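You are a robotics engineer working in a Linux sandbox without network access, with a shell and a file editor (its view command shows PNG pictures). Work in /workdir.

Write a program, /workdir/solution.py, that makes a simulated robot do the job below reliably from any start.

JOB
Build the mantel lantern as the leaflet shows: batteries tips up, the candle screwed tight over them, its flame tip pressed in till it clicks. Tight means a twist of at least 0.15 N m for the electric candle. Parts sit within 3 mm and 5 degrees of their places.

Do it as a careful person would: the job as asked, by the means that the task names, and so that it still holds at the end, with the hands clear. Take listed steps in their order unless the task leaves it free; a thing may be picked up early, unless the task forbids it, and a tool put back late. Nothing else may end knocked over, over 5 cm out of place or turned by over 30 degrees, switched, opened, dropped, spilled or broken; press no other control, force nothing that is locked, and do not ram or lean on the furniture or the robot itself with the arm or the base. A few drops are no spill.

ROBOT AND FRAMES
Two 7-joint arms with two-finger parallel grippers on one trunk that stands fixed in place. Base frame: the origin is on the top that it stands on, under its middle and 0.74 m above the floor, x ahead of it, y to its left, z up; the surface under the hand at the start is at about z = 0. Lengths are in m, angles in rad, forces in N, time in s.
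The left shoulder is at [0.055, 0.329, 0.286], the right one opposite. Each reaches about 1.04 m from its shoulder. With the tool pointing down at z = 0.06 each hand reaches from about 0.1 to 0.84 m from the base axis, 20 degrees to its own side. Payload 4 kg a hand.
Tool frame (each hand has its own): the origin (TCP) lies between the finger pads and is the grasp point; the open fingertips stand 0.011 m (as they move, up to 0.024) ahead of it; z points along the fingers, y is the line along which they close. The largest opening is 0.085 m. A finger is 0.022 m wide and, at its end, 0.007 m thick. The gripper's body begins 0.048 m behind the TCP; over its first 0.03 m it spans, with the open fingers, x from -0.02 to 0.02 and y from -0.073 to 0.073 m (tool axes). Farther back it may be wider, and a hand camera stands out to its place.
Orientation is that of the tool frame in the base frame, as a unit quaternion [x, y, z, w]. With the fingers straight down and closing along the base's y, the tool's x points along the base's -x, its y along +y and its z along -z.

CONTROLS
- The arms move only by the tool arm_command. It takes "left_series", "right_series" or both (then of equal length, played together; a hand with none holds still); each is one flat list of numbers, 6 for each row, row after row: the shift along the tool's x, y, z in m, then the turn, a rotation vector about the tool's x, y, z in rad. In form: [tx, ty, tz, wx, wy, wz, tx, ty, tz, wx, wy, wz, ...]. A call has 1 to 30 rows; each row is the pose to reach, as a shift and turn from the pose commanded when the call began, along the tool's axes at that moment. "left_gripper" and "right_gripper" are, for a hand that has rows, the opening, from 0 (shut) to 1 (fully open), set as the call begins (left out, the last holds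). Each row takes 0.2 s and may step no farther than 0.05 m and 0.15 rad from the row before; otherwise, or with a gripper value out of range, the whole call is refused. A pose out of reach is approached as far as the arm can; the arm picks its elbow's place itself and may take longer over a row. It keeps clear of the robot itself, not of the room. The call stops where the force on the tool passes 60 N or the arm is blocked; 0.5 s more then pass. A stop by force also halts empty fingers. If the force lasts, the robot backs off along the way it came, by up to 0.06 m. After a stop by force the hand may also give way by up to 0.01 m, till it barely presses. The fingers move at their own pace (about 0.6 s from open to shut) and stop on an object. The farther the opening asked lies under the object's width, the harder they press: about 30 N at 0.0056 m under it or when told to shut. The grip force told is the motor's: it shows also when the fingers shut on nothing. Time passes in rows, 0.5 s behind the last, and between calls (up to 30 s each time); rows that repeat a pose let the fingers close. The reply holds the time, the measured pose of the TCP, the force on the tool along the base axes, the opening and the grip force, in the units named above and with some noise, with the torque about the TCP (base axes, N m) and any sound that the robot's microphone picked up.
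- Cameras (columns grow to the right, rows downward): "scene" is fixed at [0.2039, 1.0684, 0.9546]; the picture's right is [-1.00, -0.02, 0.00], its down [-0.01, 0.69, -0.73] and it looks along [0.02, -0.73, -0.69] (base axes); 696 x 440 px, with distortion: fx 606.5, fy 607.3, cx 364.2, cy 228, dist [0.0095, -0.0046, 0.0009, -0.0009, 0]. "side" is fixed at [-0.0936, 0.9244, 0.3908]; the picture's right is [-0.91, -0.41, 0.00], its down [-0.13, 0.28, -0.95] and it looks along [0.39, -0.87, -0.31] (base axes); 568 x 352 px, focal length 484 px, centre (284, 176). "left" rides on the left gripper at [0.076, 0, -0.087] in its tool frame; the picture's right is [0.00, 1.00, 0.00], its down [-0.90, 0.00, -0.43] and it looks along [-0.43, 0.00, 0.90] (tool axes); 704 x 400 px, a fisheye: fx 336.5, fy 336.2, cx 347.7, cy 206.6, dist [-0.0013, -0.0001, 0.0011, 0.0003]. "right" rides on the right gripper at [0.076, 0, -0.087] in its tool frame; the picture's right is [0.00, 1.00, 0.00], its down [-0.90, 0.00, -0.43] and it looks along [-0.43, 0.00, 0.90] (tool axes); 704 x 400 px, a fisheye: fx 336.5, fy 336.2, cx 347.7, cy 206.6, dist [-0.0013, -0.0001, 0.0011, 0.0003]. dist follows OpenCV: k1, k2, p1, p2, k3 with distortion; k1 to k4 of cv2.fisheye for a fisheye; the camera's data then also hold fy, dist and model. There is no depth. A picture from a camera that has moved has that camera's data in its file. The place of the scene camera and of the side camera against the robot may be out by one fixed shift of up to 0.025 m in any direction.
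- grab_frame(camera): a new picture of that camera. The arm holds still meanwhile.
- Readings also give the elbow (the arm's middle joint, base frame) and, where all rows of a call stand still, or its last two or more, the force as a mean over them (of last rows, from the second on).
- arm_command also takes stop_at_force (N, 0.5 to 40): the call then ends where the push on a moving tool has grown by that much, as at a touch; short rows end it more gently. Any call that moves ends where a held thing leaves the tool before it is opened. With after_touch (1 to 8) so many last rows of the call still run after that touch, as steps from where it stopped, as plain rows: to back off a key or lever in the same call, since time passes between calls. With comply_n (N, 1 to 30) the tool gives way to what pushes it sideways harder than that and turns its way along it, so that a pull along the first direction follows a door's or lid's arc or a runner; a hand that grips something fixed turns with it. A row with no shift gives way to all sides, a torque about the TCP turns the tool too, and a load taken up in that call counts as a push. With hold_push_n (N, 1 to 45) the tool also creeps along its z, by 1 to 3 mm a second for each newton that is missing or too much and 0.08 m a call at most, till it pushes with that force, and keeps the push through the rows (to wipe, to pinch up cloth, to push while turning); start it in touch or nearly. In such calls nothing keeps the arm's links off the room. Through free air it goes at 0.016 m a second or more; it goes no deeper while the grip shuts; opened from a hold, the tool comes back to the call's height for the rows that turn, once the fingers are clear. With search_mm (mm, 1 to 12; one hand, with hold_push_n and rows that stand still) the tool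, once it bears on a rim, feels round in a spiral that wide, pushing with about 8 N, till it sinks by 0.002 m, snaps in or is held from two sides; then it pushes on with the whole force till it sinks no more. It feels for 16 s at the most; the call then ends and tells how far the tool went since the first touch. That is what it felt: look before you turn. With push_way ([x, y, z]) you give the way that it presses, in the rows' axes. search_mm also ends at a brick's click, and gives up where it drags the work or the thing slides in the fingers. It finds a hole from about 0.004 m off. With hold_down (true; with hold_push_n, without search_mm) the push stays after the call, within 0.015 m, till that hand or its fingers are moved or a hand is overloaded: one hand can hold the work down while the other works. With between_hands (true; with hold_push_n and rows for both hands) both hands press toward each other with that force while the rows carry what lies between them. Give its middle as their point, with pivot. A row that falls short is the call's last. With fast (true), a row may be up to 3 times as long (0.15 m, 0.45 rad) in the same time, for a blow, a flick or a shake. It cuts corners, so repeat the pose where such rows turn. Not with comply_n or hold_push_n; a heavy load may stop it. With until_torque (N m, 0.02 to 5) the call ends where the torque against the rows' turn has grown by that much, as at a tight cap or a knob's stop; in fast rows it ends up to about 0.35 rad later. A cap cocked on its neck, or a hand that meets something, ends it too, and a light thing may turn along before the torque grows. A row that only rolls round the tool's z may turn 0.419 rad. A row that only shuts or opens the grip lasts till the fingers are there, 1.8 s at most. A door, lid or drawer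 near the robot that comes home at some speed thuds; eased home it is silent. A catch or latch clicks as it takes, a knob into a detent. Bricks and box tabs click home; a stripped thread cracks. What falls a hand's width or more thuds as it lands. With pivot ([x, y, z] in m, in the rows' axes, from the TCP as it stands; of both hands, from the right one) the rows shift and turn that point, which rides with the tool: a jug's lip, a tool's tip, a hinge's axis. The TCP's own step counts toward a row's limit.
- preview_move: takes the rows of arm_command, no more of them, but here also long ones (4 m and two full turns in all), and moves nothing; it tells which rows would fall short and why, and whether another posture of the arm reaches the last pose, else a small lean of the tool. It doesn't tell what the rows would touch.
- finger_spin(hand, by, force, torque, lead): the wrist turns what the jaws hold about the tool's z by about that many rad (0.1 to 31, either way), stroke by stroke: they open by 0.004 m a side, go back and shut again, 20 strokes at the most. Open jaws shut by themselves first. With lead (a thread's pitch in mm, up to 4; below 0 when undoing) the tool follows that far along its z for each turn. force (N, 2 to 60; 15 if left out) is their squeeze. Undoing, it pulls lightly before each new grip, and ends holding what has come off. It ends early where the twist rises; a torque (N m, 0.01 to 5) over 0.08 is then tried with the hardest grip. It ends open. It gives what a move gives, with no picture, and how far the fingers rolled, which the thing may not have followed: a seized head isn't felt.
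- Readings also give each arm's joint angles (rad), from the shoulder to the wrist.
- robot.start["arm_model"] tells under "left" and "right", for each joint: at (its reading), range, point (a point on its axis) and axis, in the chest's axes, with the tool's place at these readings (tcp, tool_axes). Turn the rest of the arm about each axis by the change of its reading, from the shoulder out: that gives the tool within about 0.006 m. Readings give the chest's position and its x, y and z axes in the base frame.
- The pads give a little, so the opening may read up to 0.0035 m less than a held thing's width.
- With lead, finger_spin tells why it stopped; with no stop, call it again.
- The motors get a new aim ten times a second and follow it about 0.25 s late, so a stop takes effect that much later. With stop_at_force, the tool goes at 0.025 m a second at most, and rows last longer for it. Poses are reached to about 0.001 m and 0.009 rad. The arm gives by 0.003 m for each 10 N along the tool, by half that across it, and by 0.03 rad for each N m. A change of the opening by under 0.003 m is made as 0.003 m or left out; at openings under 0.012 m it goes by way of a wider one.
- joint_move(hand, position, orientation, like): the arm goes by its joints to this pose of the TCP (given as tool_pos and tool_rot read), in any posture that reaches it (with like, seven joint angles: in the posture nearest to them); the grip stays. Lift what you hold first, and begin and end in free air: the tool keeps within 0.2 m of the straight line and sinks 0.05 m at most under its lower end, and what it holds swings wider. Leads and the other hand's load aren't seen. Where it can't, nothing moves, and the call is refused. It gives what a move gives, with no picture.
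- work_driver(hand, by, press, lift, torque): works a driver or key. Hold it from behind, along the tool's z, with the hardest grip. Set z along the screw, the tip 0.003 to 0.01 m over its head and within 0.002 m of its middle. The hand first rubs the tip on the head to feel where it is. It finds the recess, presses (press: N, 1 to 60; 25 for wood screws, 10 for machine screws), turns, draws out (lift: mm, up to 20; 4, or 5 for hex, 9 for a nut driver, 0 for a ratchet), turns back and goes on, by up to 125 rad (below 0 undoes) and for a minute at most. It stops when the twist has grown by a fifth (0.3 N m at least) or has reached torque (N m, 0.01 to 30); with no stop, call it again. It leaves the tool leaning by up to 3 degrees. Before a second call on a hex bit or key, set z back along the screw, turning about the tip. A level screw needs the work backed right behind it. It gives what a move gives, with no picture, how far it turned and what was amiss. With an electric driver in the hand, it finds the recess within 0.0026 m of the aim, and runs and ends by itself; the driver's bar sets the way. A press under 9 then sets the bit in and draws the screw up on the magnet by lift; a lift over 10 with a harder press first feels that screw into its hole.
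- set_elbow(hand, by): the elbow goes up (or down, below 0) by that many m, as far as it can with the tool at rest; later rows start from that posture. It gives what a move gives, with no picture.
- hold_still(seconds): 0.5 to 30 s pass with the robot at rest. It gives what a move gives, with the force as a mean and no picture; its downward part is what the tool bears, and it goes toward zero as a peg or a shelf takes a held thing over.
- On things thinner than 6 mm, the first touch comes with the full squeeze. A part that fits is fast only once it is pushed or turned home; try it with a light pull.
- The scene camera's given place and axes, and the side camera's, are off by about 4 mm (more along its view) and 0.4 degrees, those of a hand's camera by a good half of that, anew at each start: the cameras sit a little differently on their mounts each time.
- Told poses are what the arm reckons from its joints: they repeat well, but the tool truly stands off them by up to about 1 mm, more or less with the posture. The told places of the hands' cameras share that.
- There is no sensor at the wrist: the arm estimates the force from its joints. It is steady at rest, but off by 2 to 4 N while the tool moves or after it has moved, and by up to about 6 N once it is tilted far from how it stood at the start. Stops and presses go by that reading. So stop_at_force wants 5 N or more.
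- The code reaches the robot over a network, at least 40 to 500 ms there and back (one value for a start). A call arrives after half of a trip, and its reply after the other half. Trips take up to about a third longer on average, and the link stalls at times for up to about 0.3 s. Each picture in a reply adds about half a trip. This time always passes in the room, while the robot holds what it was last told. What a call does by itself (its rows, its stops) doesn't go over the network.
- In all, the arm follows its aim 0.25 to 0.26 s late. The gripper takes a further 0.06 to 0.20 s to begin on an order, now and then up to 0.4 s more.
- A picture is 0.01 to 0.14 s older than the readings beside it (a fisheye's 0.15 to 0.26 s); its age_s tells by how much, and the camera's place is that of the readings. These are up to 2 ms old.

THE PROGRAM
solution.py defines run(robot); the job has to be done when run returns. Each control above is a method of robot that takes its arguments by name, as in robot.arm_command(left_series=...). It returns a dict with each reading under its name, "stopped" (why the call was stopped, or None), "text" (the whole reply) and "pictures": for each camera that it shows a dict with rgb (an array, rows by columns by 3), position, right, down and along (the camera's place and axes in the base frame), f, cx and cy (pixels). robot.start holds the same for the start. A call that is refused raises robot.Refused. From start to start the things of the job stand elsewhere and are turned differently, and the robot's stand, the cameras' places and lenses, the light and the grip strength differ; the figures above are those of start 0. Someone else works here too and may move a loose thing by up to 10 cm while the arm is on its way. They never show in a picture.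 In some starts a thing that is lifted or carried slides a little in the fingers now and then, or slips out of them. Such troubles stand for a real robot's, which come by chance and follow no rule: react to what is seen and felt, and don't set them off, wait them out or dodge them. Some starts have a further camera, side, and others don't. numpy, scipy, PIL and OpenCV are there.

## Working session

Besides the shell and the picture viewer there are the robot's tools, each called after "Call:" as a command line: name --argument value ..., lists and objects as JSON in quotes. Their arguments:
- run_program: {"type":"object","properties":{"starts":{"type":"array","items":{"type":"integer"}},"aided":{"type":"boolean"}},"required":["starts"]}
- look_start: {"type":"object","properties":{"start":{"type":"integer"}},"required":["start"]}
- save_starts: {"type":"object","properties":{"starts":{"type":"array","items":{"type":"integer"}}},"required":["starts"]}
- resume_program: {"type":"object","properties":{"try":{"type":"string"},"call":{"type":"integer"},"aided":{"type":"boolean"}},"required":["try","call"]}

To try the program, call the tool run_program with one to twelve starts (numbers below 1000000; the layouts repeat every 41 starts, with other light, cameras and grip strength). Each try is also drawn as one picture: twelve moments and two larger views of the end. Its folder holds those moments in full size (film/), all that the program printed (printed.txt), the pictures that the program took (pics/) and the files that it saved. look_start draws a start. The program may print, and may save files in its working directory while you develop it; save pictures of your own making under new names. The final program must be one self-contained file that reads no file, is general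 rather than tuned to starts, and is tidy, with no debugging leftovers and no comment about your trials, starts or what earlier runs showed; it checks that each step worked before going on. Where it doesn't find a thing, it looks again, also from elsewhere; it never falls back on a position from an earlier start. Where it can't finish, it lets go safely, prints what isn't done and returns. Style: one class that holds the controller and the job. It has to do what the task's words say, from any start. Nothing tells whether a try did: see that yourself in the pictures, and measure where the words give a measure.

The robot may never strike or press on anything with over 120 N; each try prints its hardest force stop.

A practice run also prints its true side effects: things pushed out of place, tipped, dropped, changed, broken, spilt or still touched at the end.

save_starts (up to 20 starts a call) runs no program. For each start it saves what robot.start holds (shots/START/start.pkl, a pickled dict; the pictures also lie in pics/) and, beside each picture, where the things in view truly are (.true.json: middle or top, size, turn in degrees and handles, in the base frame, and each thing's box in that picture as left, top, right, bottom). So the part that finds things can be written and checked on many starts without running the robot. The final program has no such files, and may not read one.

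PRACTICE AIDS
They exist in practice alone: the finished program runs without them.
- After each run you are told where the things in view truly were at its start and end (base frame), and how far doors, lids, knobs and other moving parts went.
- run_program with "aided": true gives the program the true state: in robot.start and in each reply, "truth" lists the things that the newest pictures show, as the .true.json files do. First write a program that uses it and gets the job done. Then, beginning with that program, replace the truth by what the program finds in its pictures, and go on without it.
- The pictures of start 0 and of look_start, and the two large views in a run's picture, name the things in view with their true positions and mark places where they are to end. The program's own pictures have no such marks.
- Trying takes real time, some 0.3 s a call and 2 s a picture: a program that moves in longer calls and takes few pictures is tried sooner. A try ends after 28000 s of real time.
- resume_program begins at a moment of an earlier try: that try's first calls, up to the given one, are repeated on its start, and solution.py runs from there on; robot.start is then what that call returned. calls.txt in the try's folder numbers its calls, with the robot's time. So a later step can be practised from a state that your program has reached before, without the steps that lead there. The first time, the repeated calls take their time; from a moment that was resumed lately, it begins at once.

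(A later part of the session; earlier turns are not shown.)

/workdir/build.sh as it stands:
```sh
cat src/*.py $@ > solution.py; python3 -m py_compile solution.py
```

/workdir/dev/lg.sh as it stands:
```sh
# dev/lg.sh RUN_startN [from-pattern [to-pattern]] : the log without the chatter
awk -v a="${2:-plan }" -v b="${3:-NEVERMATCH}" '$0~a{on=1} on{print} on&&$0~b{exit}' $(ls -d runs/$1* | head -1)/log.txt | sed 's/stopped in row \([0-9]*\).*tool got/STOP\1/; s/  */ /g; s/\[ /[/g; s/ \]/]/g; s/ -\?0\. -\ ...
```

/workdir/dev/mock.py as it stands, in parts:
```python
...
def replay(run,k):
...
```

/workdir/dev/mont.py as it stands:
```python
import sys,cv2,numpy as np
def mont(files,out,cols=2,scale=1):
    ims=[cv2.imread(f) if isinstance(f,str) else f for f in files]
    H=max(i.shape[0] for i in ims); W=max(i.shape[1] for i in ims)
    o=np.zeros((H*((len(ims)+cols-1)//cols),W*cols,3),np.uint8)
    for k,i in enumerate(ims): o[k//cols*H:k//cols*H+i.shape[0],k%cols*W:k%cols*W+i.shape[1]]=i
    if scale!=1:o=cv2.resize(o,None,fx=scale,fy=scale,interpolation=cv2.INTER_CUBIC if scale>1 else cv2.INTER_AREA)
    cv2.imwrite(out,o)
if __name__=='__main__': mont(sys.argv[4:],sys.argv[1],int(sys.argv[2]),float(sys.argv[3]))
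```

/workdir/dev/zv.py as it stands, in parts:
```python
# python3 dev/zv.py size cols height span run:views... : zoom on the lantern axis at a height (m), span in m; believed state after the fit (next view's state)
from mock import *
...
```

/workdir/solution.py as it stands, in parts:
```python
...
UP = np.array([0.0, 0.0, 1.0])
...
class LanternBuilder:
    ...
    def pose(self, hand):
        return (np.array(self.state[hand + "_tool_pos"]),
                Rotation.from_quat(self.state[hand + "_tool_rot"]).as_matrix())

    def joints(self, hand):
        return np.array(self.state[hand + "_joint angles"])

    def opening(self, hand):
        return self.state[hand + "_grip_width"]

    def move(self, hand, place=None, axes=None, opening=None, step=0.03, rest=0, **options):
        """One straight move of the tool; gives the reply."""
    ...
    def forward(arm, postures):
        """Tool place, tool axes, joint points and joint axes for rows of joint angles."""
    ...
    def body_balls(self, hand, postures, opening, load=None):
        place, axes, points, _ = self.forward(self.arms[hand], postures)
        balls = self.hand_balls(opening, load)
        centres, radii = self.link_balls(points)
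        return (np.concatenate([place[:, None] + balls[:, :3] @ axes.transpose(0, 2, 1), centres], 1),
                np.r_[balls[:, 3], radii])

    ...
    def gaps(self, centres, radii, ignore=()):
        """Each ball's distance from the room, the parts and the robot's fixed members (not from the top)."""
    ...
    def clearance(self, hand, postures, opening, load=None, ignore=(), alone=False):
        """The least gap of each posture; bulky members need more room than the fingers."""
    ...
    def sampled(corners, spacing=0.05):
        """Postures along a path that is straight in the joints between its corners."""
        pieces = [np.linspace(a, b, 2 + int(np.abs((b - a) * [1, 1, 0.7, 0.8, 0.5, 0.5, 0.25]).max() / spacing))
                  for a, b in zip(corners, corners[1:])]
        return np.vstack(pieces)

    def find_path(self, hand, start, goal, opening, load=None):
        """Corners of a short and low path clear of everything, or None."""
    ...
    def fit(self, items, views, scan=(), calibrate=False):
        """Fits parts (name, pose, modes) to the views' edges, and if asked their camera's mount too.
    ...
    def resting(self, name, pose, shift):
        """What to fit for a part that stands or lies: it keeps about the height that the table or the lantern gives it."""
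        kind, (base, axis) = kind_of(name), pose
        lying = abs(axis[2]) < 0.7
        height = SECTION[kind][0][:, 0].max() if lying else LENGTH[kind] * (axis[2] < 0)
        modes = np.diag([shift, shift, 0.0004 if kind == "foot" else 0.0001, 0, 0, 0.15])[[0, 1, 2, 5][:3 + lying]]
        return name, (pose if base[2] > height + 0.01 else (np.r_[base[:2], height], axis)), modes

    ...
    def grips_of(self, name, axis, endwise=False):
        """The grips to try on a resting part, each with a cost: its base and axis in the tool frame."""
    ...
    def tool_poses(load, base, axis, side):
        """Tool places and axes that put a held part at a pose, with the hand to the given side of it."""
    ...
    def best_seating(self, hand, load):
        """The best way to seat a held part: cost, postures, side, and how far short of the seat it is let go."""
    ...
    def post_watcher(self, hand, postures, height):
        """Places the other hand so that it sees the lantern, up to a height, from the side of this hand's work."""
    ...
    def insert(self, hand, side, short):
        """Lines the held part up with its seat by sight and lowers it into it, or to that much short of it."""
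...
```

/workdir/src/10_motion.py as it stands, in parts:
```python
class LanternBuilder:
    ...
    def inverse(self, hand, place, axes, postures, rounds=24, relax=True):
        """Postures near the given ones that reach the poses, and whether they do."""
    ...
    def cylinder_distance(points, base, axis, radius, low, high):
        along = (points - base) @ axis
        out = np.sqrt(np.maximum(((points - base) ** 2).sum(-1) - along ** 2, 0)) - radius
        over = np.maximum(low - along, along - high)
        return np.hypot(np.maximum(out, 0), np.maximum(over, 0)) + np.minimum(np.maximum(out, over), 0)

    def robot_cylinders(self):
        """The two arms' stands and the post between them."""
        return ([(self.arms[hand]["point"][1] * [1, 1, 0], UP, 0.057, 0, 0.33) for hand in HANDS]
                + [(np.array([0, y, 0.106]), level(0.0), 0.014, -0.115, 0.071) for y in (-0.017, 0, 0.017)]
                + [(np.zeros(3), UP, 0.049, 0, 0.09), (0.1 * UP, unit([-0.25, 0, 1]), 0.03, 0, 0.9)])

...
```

View /workdir/v/a.png

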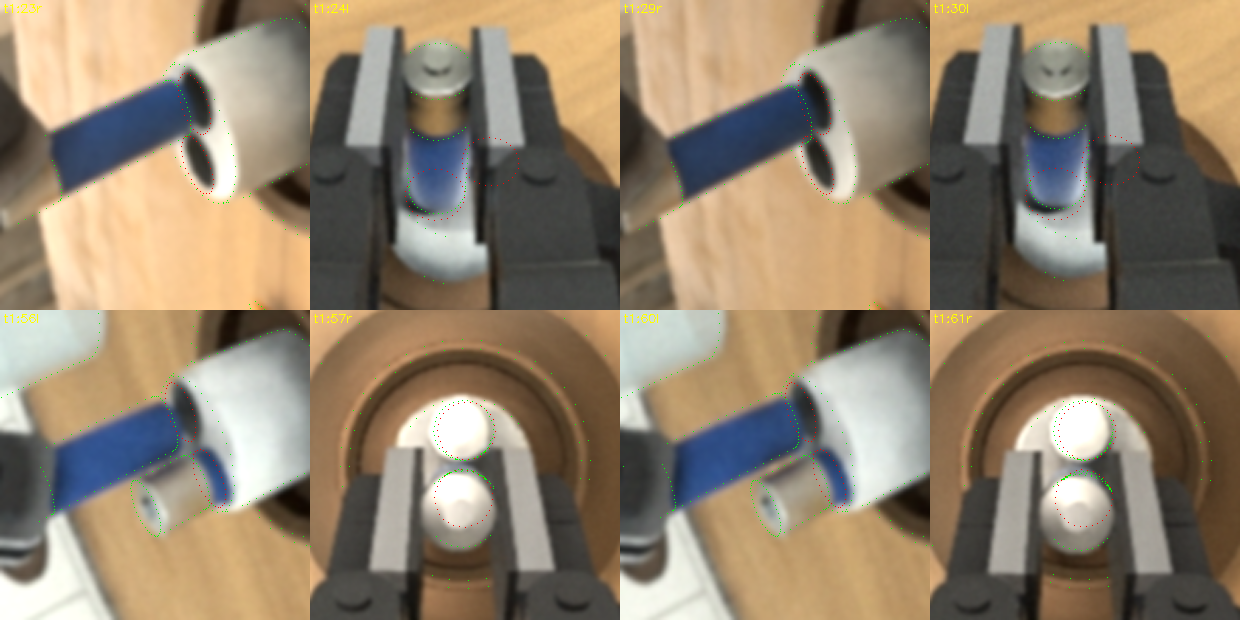

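```bash
cd /workdir && for s in 0 2 3 5 6; do echo "== $s"; sh dev/lg.sh 021_start$s "plan battery 1" | grep -E "plan batt|lower battery . .0(4|1|2)|lower (flame|candle|chim|roof) .*STOP|inspect batt" | sed 's/\[[-.0-9 ]*\]$//' | cut -c1-90; done; sh dev/lg.sh 021_start1 "plan battery 2" | grep -E "lower battery . .0(4|1|2)" | awk '{printf "%s %s %s %s | ",$6,$7,$8,$9}'
```

```text
== 0
[111] plan battery 1 2.061 right [. . -1.] 
[160] lower battery 1 .0425 [.2273 .0534 .0424] None 
[163] lower battery 1 .017 [.2278 .0534 .0194] None 
v23 v24 [168] inspect battery 1 [.0004 -.0003 -.0004] [-.0009 .0112 .9999] .7418 .7415
[168] plan battery 2 2.9996 right [-.2588 . -.9659] 
[218] lower battery 2 .0425 [.2348 .0385 .0427] None 
[220] lower battery 2 .017 [.2346 .0391 .0196] None 
v31 v32 [226] inspect battery 2 [-.0006 -.0001 -.0004] [-.0025 .009 1.] .7482 .7483
== 2
[112] plan battery 1 3.0952 left [-.2588 . -.9659] 
[172] lower battery 1 .0425 [.3244 -.1513 .0416] None 
[174] lower battery 1 .017 [.3249 -.1513 .0191] None 
v23 v24 [180] inspect battery 1 [.0004 -.0003 -.0006] [-.0139 .0017 .9999] .7464 .7463
[180] plan battery 2 3.4716 right [.5 . -.866] 
[256] lower battery 2 .0425 [.3386 -.1653 .0504] STOP7 
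[268] lower battery 2 .0425 [.3384 -.1651 .0505] STOP7 
[279] lower battery 2 .0425 [.3384 -.1646 .0503] STOP6 
[291] lower battery 2 .0425 [.3403 -.1631 .0438] None 
[293] lower battery 2 .026 [.34 -.1632 .0254] None 
v39 v40 [299] inspect battery 2 [-.0023 .0011 -.0005] [.046 -.0005 .9989] .5959 .7914
[388] lower candle .0425 [.3327 -.1574 .0488] STOP7 
== 3
[102] plan battery 1 2.0188 left [. . -1.] 
[161] lower battery 1 .0425 [.4499 .019 .0425] None 
[163] lower battery 1 .017 [.4498 .0189 .0188] None 
v23 v24 [168] inspect battery 1 [.0006 .0002 -.0003] [-.0053 .0077 1.] .7435 .7447
[168] plan battery 2 2.2561 right [. . -1.] 
[228] lower battery 2 .0425 [.4323 .0138 .0424] None 
[231] lower battery 2 .017 [.4327 .0143 .0191] None 
v31 v32 [236] inspect battery 2 [-.0002 -.0001 -.0006] [-.0001 .0088 1.] .6496 .653
[280] lower candle .0189 [.4698 .2023 .0228] STOP10 
== 5
[100] plan battery 1 2.0376 left [. . -1.] 
[147] lower battery 1 .0425 [.4751 -.1193 .0422] None 
[149] lower battery 1 .017 [.475 -.1192 .0194] None 
v23 v24 [154] inspect battery 1 [-.0003 .0005 -.0005] [-.0075 -.0104 .9999] .6506 .6551
[154] plan battery 2 1.9783 left [. . -1.] 
[198] lower battery 2 .0425 [.458 -.1183 .0415] None 
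[201] lower battery 2 .017 [.4578 -.1186 .0191] None 
v31 v32 [205] inspect battery 2 [.0001 -.0006 -.0003] [-.0007 .003 1.] .7118 .7057
[238] lower candle .0189 [.2829 -.3074 .023] STOP10 
== 6
[103] plan battery 1 2.1157 right [. . -1.] 
[162] lower battery 1 .0425 [.2512 -.0351 .0431] None 
[165] lower battery 1 .017 [.2516 -.0349 .019] None 
v23 v24 [170] inspect battery 1 [-.0003 -.0001 -.0012] [.0065 .0079 .9999] .6712 .6832
[170] plan battery 2 2.0334 right [. . -1.] 
[217] lower battery 2 .0425 [.2677 -.0418 .0431] None 
[219] lower battery 2 .017 [.2669 -.0415 .0188] None 
v31 v32 [225] inspect battery 2 [.0001 -.0005 -.0007] [-.0132 .0041 .9999] .713 .6973
[.4215 .1222 .0454] None | [.4215 .1219 .0454] STOP4 | [.4204 .1225 .0464] STOP10 | [.421 .1221 .0469] STOP10 | [.42 .122 .0462] STOP10 | [.4202 .1226 .0466] STOP9 | [.4211 .1224 .0466] STOP10 | [.42 .1221 .0472] STOP10 | [.4211 .1218 .0473] STOP10 | [.4211 .1229 .0468] STOP10 | [.4205 .1226 .047] STOP10 | [.4212 .123 .0472] STOP10 | [.4211 .1227 .0469] STOP10 | [.4203 .122 .0497] STOP10 | [.4209 .1229 .0499] STOP7 | [.421 .1216 .0496] STOP8 | [.4205 .1221 .0498] STOP9 | [.421 .1235 .0452] None | [.4221 .1236 .0437] STOP7 | [.4216 .1231 .0442] None | [.4216 .1234 .0439] STOP5 | [.4211 .1235 .0464] None | [.4211 .123 .0469] STOP7 | [.421 .1201 .042] None | [.4216 .1209 .0179] None | 
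```

```bash
cd /workdir && python3 dev/zv.py 310 4 .06 .08 021_start1:119,120,117,118 021_start2:39,40,33,34; sh dev/lg.sh 021_start2 "plan battery 2" "inspect" | cut -c1-150
```

```text
[180] plan battery 2 3.4716 right [.5 . -.866] [-1. . .]
v25 [200] refit battery 2 [.0873 -.0176 -.] .7575 .2169
v26 [203] refit battery 2 [.0875 -.0177 -.] .8485 .2099
[209] grasp [-.0002 -.0001 .0003]
[224] watcher left [.1382 .2393 .1693] 2.3826 .1079 .9945 .0
v27 v28 [231] measure battery 2 [-.0018 -.0004 -.0001] [-.0138 .0139 -.0002] .8069 .8037 [.3315 -.158 .0002] .6976
[239] lower battery 2 .0535 [.3386 -.1628 .0531] None [-.7 -.7 -1.]
v29 v30 [242] measure battery 2 [.0004 .001 -.0009] [-.0113 -.0111 -.0001] .7873 .7915 [.3313 -.1599 -.0003] .6339
v31 v32 [249] measure battery 2 [.0001 .0004 -.0004] [-.0022 -.0024 -.] .8053 .7442 [.3313 -.1599 -.0001] .6335
[256] lower battery 2 .0425 [.3386 -.1653 .0504] STOP7 [.4 -.2 -1.2]
v33 v34 [260] measure battery 2 [.0003 .0002 .0001] [-.0014 -.0021 -.] .8046 .7953 [.3316 -.1597 -.0001] .6326
[268] lower battery 2 .0425 [.3384 -.1651 .0505] STOP7 [-.3 -1.2 -1.5]
v35 v36 [272] measure battery 2 [-.0002 -.0001 .0001] [.0022 .0008 -.] .8054 .8033 [.3314 -.1594 -.0001] .6354
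[279] lower battery 2 .0425 [.3384 -.1646 .0503] STOP6 [.8 -.5 -1.2]
v37 v38 [283] measure battery 2 [.0004 .0001 -.0002] [-.0003 -.0017 .] .8128 .7841 [.3316 -.1596 -.0001] .6363
[291] lower battery 2 .0425 [.3403 -.1631 .0438] None [2.1 2.1 .9]
[293] lower battery 2 .026 [.34 -.1632 .0254] None [.9 2.2 1.]
v39 v40 [299] inspect battery 2 [-.0023 .0011 -.0005] [.046 -.0005 .9989] .5959 .7914
```

View /workdir/v/a.png

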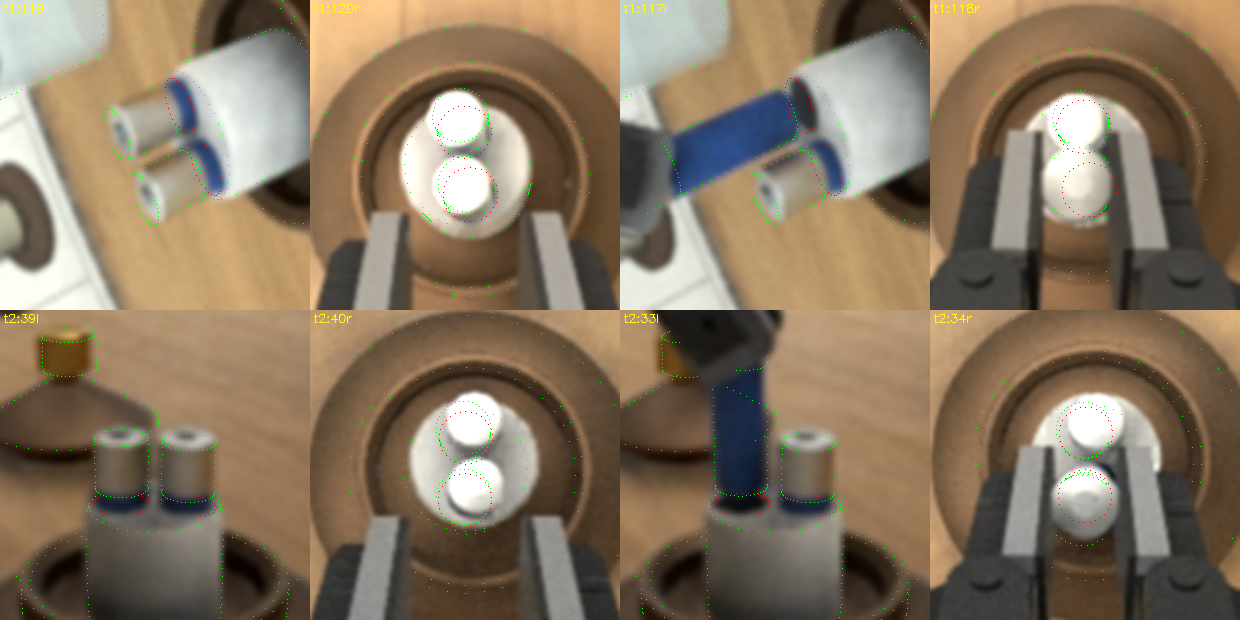

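```bash
cd /workdir && ./build.sh && cat > dev/m1.py <<'E'
from mock import *
from solution import *
run=sys.argv[1]
for k in map(int,sys.argv[2:]):
    b,w=replay(run,k); b,o=replay(run,k+1); b.note=lambda *a:None
    r=[b.fit([b.resting('foot',b.parts['foot'],.004)],[v],['foot'])[0] for v in (w,o)]
    r0=[b.fit([b.resting('foot',b.parts['foot'],.0015)],[v])[0] for v in (w,o)]
    print(k,'believed',b.parts['foot'][0][:2],'watcher',r[0][0][0],round(r[0][1],3),'own',r[1][0][0],round(r[1][1],3),'| noscan own',r0[1][0][0][:2],round(r0[1][1],3))
E
python3 dev/m1.py 021_start1 19 21 23 25 29 50 52 56 60 117 119; python3 dev/m1.py 021_start2 19 21 27 29 33 37 39
```

```text
19 believed [0.4285 0.1239] watcher [ 0.4281  0.1256 -0.0004] 0.7 own [0.4278 0.1218 0.    ] 0.658 | noscan own [0.4292 0.1222] 0.666
21 believed [0.4268 0.1261] watcher [ 0.4282  0.1256 -0.0002] 0.667 own [0.427  0.1241 0.    ] 0.572 | noscan own [0.4262 0.1258] 0.501
23 believed [0.4277 0.1253] watcher [ 0.4282  0.1256 -0.0002] 0.677 own [0.4272 0.1246 0.    ] 0.579 | noscan own [0.4271 0.1248] 0.562
25 believed [0.4277 0.1255] watcher [ 0.4282  0.1255 -0.0002] 0.671 own [0.4242 0.1235 0.    ] 0.46 | noscan own [0.4269 0.1249] 0.492
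29 believed [0.4281 0.1251] watcher [ 0.4282  0.1255 -0.0002] 0.663 own [0.4237 0.1236 0.    ] 0.46 | noscan own [0.4273 0.1243] 0.507
50 believed [0.4285 0.124 ] watcher [ 0.4299  0.1231 -0.0009] 0.641 own [ 0.4289  0.1239 -0.0001] 0.633 | noscan own [0.4289 0.1239] 0.633
52 believed [0.4295 0.1233] watcher [ 0.4298  0.1234 -0.0007] 0.653 own [ 0.429   0.1238 -0.0002] 0.632 | noscan own [0.429  0.1238] 0.631
56 believed [0.4294 0.1229] watcher [ 0.4299  0.1233 -0.0006] 0.638 own [ 0.4289  0.1239 -0.0002] 0.657 | noscan own [0.4289 0.1239] 0.656
60 believed [0.4294 0.1231] watcher [ 0.4298  0.1232 -0.0007] 0.636 own [ 0.4289  0.1239 -0.0001] 0.655 | noscan own [0.4289 0.1239] 0.655
117 believed [0.4296 0.1232] watcher [ 0.4299  0.1232 -0.0006] 0.634 own [0.4291 0.1241 0.    ] 0.645 | noscan own [0.4291 0.1241] 0.645
119 believed [0.4295 0.1234] watcher [ 0.4298  0.1233 -0.0006] 0.648 own [ 0.4293  0.1239 -0.    ] 0.719 | noscan own [0.4293 0.1239] 0.718
19 believed [ 0.3319 -0.1565] watcher [ 0.3315 -0.1548 -0.0003] 0.702 own [ 0.3317 -0.1574 -0.0001] 0.726 | noscan own [ 0.3317 -0.1574] 0.726
21 believed [ 0.3319 -0.1567] watcher [ 0.3315 -0.1549 -0.0001] 0.677 own [ 0.3316 -0.1575 -0.0002] 0.686 | noscan own [ 0.3316 -0.1575] 0.686
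27 believed [ 0.3315 -0.1562] watcher [ 0.3313 -0.1612  0.0002] 0.713 own [ 0.3312 -0.1563 -0.    ] 0.65 | noscan own [ 0.3312 -0.1563] 0.649
29 believed [ 0.3315 -0.158 ] watcher [ 0.3313 -0.1609  0.0004] 0.694 own [ 0.3315 -0.1566  0.    ] 0.671 | noscan own [ 0.3315 -0.1565] 0.671
33 believed [ 0.3313 -0.1599] watcher [ 0.3313 -0.1609  0.0003] 0.698 own [ 0.3315 -0.1564  0.    ] 0.688 | noscan own [ 0.332  -0.1591] 0.442
37 believed [ 0.3314 -0.1594] watcher [ 0.3313 -0.161   0.0003] 0.7 own [ 0.3313 -0.1566  0.0001] 0.692 | noscan own [ 0.3317 -0.1593] 0.434
39 believed [ 0.3316 -0.1596] watcher [ 0.3312 -0.161   0.0003] 0.7 own [ 0.3313 -0.1565 -0.    ] 0.736 | noscan own [ 0.3313 -0.1565] 0.736
```

```bash
cd /workdir && F=1 sh dev/lg.sh 021_start0 "plan candle 4.76" "plan chimney" | cut -c1-140 | grep -v -E "lower|grasp" | awk '/refit foot/{l=$0; if($0!~/ \.[67][0-9]* \.[5-9][0-9]*$/)print; next}{print}' | tail -32; echo ==== ; sh dev/lg.sh 021_start5 "plan flame" | cut -c1-140 | tail -22
```

```text
[627] refused left 1 [.3229 .0581 .6691 2.2211 1.1658 .0072 -2.5756] [.2138 .0438 .576 2.3071 1.7777 -.5413 -2.4267] [.5354 .4986 .3048] [.5
v71 v72 [647] refit foot [.2301 .0484 -.0001] .6577 .3279
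[647] refit foot [.2441 .0365 .0001] .3627 .4341
[647] refit foot [.2663 -.0001 .] .2746 .406
[647] refit foot [.2329 .0417 .0001] .4344 .3714
[647] Setback: the foot is not where it was
[654] refused left 2 [-.3131 -.3341 -.0565 2.4307 1.6041 -.7849 .1151] [-.2816 -.2171 -.0283 2.1654 .802 .2783 .1755] [.4252 .1975 .4045] [.
v73 v74 v75 [686] block .9443 [.238 .238] 4.7647
[686] refit foot [.6019 -.4806 -.] .2947 .642
[693] watcher right [.1621 -.0936 .2006] 2.0918 .1156 -.9903 .0
[701] refused left 2 [-.1788 .0842 .0898 1.8068 .5805 .1849 .1559] [-.1657 .2524 .131 2.2746 1.154 -1.5161 .0834] [.6392 .5188 .4653] [.526 
[705] refused left 1 [-.1722 .1683 .1104 2.0407 .8673 -.6656 .1197] [-.1657 .2524 .131 2.2746 1.154 -1.5161 .0834] [.6716 .3501 .465] [.526 
v76 v77 [718] refit foot [.2304 .0483 -.0002] .6358 .4237
[718] measure flame [-.0049 .0006 .] [.033 .0456 -.0017] .4994 .6385 [.2312 .0473 .02] .7548
v78 v79 [727] refit foot [.2305 .0483 -.0002] .6506 .4548
[727] measure flame [-.0013 . .0002] [-.0144 -.0228 -.0003] .7373 .7424 [.2314 .0478 .02] .7343
[737] inspect flame [-.0001 .0002 .0008] [.0139 -.0053 .9999] .7475 .7534
[768] watcher left [-.2819 .1628 .3074] 3.6592 .1868 -.9659 .0477
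[774] inspect flame [-.0017 .001 -.0003] [.0298 -.0096 .9995] .755 .7525
[780] press .004 [.0002 -. -.004] [.4, .7, -.4] None
[782] press .007 [.0003 .0004 -.0051] [.7, .1, 4.6] None
[783] press .01 [.0007 .0005 -.0052] [1.3, -1.2, 14.4] None
[786] press .013 [.0015 .0008 -.0051] [1.4, -5.0, 27.9] None
[788] press .016 [.0015 .0009 -.0051] [1.3, -9.7, 49.6] None
[792] inspect flame [-.0009 .0006 -.0002] [.0037 -.0018 1.] .7496 .7498
[792] Setback: the flame tip is not pressed home
[809] watcher left [. .3684 .2308] 3.6294 .2078 -.866 .0
[814] inspect flame [-.0008 .0001 -.001] [.001 .0084 1.] .7342 .7331
[821] !! arm_command snap None
[821] press .004 [.0003 .0002 .0001] [-.7, -1.9, 8.1] snap
[825] inspect flame [-.0008 .0002 -.0008] [-.0002 .0116 .9999] .7139 .7148
[825] plan chimney .5147 left [. . -1.] [.809 .5878 .]
====
[549] gone foot
v67 [549] refit flame [.5793 .0101 .0072 -.9753 -.2209 .] .7231 .2169
[549] refit flame [.5793 .0102 .0072 -.9752 -.2214 .] .7226 .2169
[549] Setback: the flame is not where it was
v68 v69 v70 [564] block .8968 [.268 -.062] 3.1416
[564] refit flame [.5789 .0103 .0072 -.9743 -.2252 .] .7573 .9217
[564] plan flame 3.1577 right [.9976 . -.0698] [-. . -1.]
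v71 [582] refit flame [.5795 .01 .0072 -.9768 -.214 .] .7326 1.01
v72 [586] refit flame [.5792 .0106 .0072 -.9764 -.2161 .] .6931 1.01
[591] grasp [-.0001 .0003 -.0004]
[603] watcher left [-.2763 . .1838] 2.7458 .1256 -.9272 .0
[603] Setback: there is no clear path for the right arm
[606] watcher left [-.2118 . .1566] 2.8479 .0889 -.9272 .0
[606] Setback: there is no clear path for the right arm
[610] watcher left [-.2358 .0632 .2413] 3.1906 .1312 -.7986 .0
[610] Setback: there is no clear path for the right arm
[610] put down flame 3.1495 [.43 -.3425 .0072] [. 1. .]
[616] Setback: there is no clear path for the right arm
[616] put down flame 3.1495 [.43 -.3425 .0072] [. 1. .]
[616] Setback: there is no clear path for the right arm
[616] put down flame 3.1495 [.43 -.3425 .0072] [. 1. .]
[616] Setback: there is no clear path for the right arm
```

View /workdir/runs/021_start5/film.png

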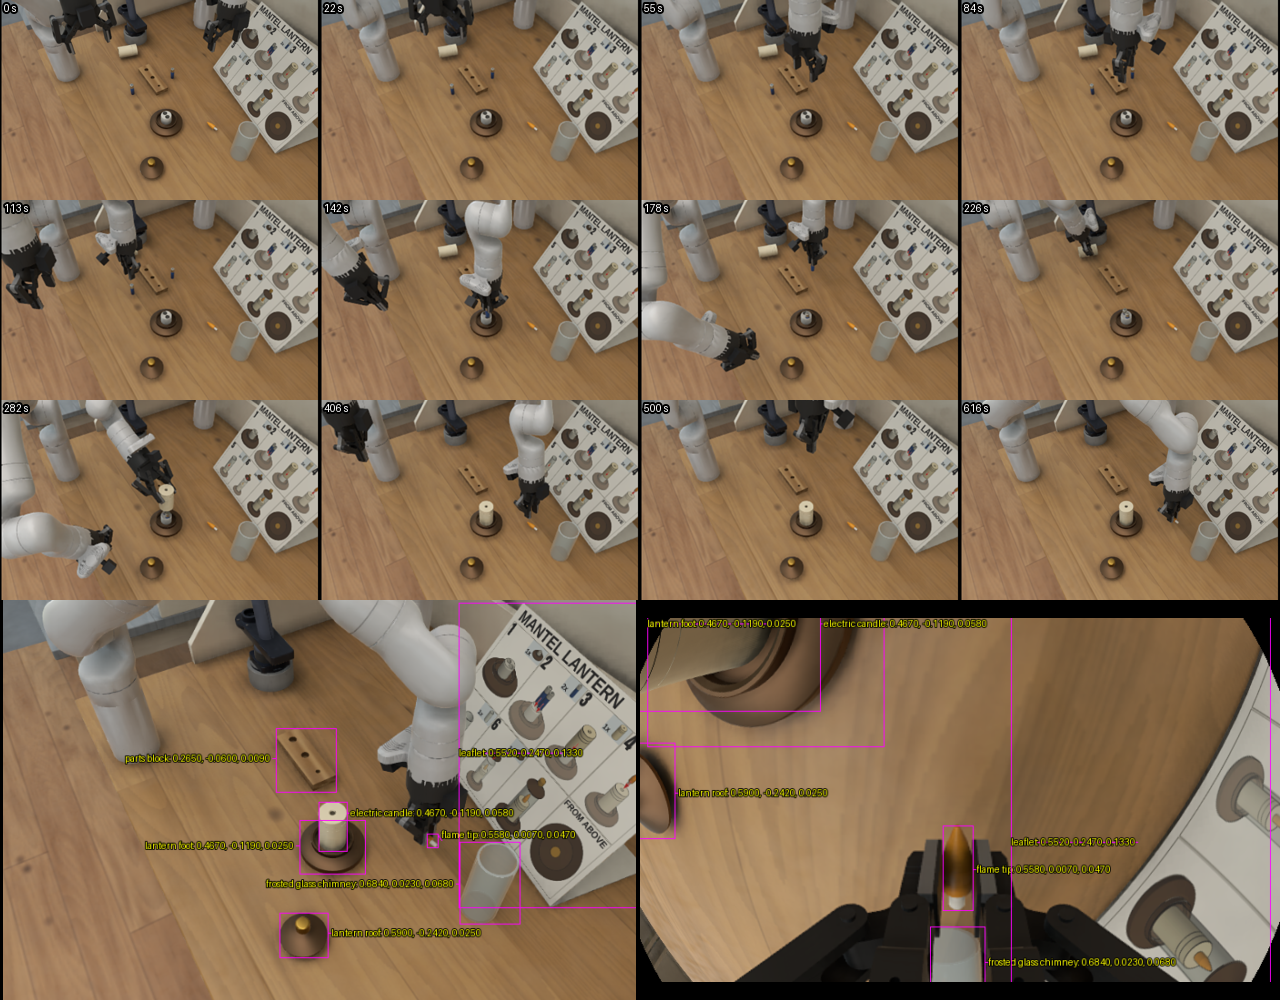

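```bash
cd /workdir && grep -n -B3 -A12 "press 0.004" runs/021_start0/log.txt | grep -E "view|inspect" | cut -c1-100; python3 - <<'E'
import sys; sys.path.insert(0,'dev')
from mock import *
from solution import *
for k in (82,84,86,88):
    b,w=replay('021_start0',k); b,o=replay('021_start0',k+1); b.note=lambda *a:None; h=o['hand']
    print(k,h,b.opening(h),b.pose(h)[0],'y axis',b.pose(h)[1][:,1],'believed',b.parts['candle'][0],b.parts['flame'][0])
    for v in (w,o):
        print('  ',[b.fit([b.resting(n,b.parts[n],.003)],[v],[n])[0] for n in ('foot','candle')][0:2][0][0][0],[b.fit([b.resting(n,b.parts[n],.003)],[v],[n])[0] for n in ('candle',)][0][0][0])
# start 5
b,v=replay('021_start5',72); q=b.joints('right')
print(q, {k:np.round(np.hstack([n.ravel(),o]),2) for k,(n,o) in b.room.items() if k not in('leaflet','block')})
c,r=b.body_balls('right',q[None],.026); g=b.gaps(c,r,['flame'])[0]; k=np.argsort(g)[:5]; print(k,g[k],c[0][k],r[k])
E
```

```text
225-[774] view 83 right
227-[774] inspect flame [-0.0017  0.001  -0.0003] [ 0.0298 -0.0096  0.9995] 0.755 0.7525
233-[791] view 84 left
234-[792] view 85 right
236-[792] inspect flame [-0.0009  0.0006 -0.0002] [ 0.0037 -0.0018  1.    ] 0.7496 0.7498
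239-[812] view 86 left
240-[814] view 87 right
242-[814] inspect flame [-0.0008  0.0001 -0.001 ] [0.001  0.0084 1.    ] 0.7342 0.7331
245-[823] view 88 left
246-[825] view 89 right
248-[825] inspect flame [-0.0008  0.0002 -0.0008] [-0.0002  0.0116  0.9999] 0.7139 0.7148
250-[842] view 90 left
252-[847] view 91 left
256-[866] view 92 right
82 right 0.0 [0.2306 0.0482 0.1999] y axis [ 0.7088 -0.7055 -0.0005] believed [0.2309 0.0476 0.02  ] [0.2307 0.0478 0.0853]
   [0.2347 0.0477 0.0001] [0.2326 0.0489 0.02  ]
   [ 0.2315  0.0472 -0.0001] [0.2319 0.0478 0.02  ]
84 right 0.0 [0.2345 0.0432 0.1724] y axis [ 0.7062 -0.708   0.0084] believed [0.2341 0.0468 0.02  ] [0.2341 0.0468 0.0845]
   [0.2347 0.0478 0.    ] [0.2331 0.0487 0.02  ]
   [ 0.2315  0.0473 -0.0001] [0.2318 0.0476 0.02  ]
86 right 0.0 [0.2335 0.0479 0.2004] y axis [ 0.5019 -0.8649  0.0044] believed [0.234 0.047 0.02 ] [0.2331 0.0475 0.0843]
   [ 0.2318  0.0448 -0.0001] [0.2318 0.0482 0.02  ]
   [ 0.2314  0.0475 -0.0001] [0.232  0.0477 0.02  ]
88 right 0.0 [0.2345 0.0426 0.199 ] y axis [ 0.5019 -0.8649  0.0039] believed [0.2326 0.0459 0.02  ] [0.2326 0.0459 0.0845]
   [ 0.2318  0.0447 -0.0001] [0.2318 0.0479 0.02  ]
   [ 0.2317  0.0476 -0.0002] [0.2321 0.0478 0.02  ]
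[ 0.44   0.918 -0.321  1.318  0.36   0.901  2.506] {'board 0': array([-1.  , -0.  , -0.  ,  0.  ,  0.  ,  1.  , -1.04,  0.17]), 'wall': array([-0.  , -1.  , -0.  , -0.46]), 'board 1': array([-0.  , -1.  , -0.  ,  0.  ,  0.  ,  1.  , -0.44,  0.17]), 'board 2': array([ 1.  , -0.  , -0.  ,  0.  ,  0.  ,  1.  , -0.14,  0.17]), 'board 3': array([ 0.  ,  1.  , -0.  ,  0.  ,  0.  ,  1.  , -0.91,  0.17])}
[33 24 26 25 14] [0.0357 0.0678 0.0697 0.0736 0.08  ] [[ 0.1829 -0.2782  0.3886]
 [ 0.5486  0.0033  0.1389]
 [ 0.4718 -0.0136  0.1457]
 [ 0.5464  0.0028  0.1738]
 [ 0.5516 -0.0129  0.033 ]] [0.055 0.04  0.028 0.043 0.004]
```

```bash
cd /workdir && python3 dev/zv.py 310 4 .12 .1 021_start0:82,83,84,85,86,87,88,89
```

```text
(no output)
```

View /workdir/v/a.png

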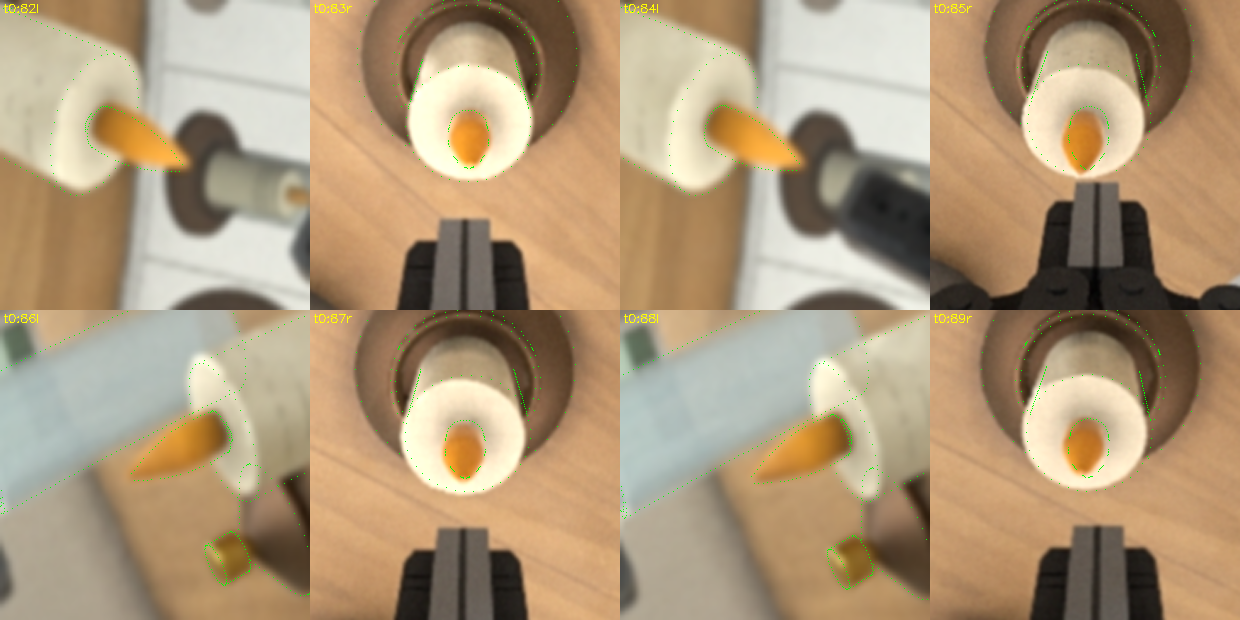

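```bash
cd /workdir && cat > dev/p1.py <<'E'
from mock import *
from solution import *
b,v=replay('021_start5',72); r=b.robot; b.note=lambda *a:None; hand='right'; name='flame'
load=[l for c,l in b.grips_of(name,b.parts[name][1]) if abs(l[2][0]-.9976)<.001 and l[2][2]<0][0]
p,R=b.tool_poses(load,*b.parts[name],-UP); b.move(hand,p,R,opening=.014); b.held[hand]=load; del b.parts[name]; b.move(hand,p+.02*(UP-R[:,2]))
cost,post,side,short=b.best_seating(hand,load); print(cost,b.joints(hand),post[0],side)
b.post_watcher(hand,post,.13)
print('ends',b.clearance(hand,np.array([b.joints(hand),post[0]]),.014,load), b.joints('left'))
P=b.sampled([b.joints(hand),post[0]],.2)
for q in P:
    c,rad=b.body_balls(hand,q[None],.014,load); g=b.gaps(c,rad)[0]
    print(b.forward(b.arms[hand],q[None])[0][0],b.clearance(hand,q[None],.014,load),b.clearance(hand,q[None],.014,load,alone=True),g.argmin())
t=time.time(); print(b.find_path(hand,b.joints(hand),post[0],.014,load),time.time()-t)
E
python3 dev/p1.py
```

```text
2.385443533031246 [ 0.4381  0.9    -0.3248  1.3137  0.3562  0.9198  2.508 ] [-0.4217  1.2417 -0.4305  1.459  -0.7738  1.5131  2.5283] [-0.3746  0.9272  0.    ]
ends [0.0212 0.0264] [ 1.4982  0.5217  0.0446  2.051   0.8258  0.6873 -0.3106]
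[0.5544 0.0045 0.0659] [0.0212] [0.0212] 39
[ 0.5074 -0.0586  0.0304] [0.0004] [0.0004] 14
[ 0.4616 -0.0908  0.0256] [-0.0387] [-0.0387] 20
[ 0.4358 -0.1024  0.0486] [-0.0297] [-0.0297] 24
[ 0.4403 -0.1114  0.0926] [-0.0111] [-0.0111] 7
[ 0.4737 -0.138   0.1483] [0.0264] [0.0264] 33
None 0.3233950138092041
```

```bash
cd /workdir && cat >> dev/p1.py <<'E'
arm=b.arms[hand]; print(arm['point'][:2],b.robot_cylinders()[1])
ends=np.array([b.joints(hand),post[0]]); place,axes=b.forward(arm,ends)[:2]
for rise in (.05,.1,.17,.25):
    f,l=b.inverse(hand,place+rise*UP,axes,ends,10,False)[0]
    P=b.sampled([ends[0],f,l,ends[1]],.15); c,rad=b.body_balls(hand,P,.014,load); g=b.gaps(c,rad)
    print(rise,np.round(b.clearance(hand,P,.014,load),3),g.argmin(1))
c,rad=b.body_balls(hand,ends,.014,load); print(c[:,39],[b.cylinder_distance(c[:,39],*cy) for cy in b.robot_cylinders()])
E
python3 dev/p1.py | tail -12
```

```text
[ 0.4358 -0.1024  0.0486] [-0.0297] [-0.0297] 24
[ 0.4403 -0.1114  0.0926] [-0.0111] [-0.0111] 7
[ 0.4737 -0.138   0.1483] [0.0264] [0.0264] 33
None 0.3694610595703125
[[ 0.06   -0.33    0.1575]
 [ 0.0649 -0.3278  0.2858]] (array([ 0.0649, -0.3278,  0.    ]), array([0., 0., 1.]), 0.057, 0, 0.33)
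0.05 [ 0.021  0.022  0.022  0.021 -0.017 -0.014  0.009  0.024  0.025  0.025  0.026] [39 39 39 39 20 19  5 33 39 39 33]
0.1 [0.021 0.023 0.023 0.022 0.017 0.014 0.022 0.022 0.023 0.023 0.025 0.026] [39 39 39 39 12 33 39 39 39 39 39 33]
0.17 [0.021 0.022 0.025 0.025 0.024 0.023 0.023 0.022 0.022 0.023 0.023 0.023 0.025 0.026] [39 39 39 39 39 39 39 39 39 39 39 39 39 33]
0.25 [0.021 0.022 0.023 0.025 0.025 0.025 0.025 0.024 0.024 0.024 0.024 0.024 0.024 0.023 0.024 0.026] [39 39 39 39 39 39 39 39 39 39 39 39 39 39 39 33]
[[ 0.1812 -0.2792  0.3911]
 [ 0.2028 -0.4     0.3413]] [array([0.5725, 0.692 ]), array([0.0922, 0.0993]), array([0.3893, 0.455 ]), array([0.4005, 0.469 ]), array([0.4121, 0.4831]), array([0.4138, 0.4719]), array([0.3424, 0.4445])]
```

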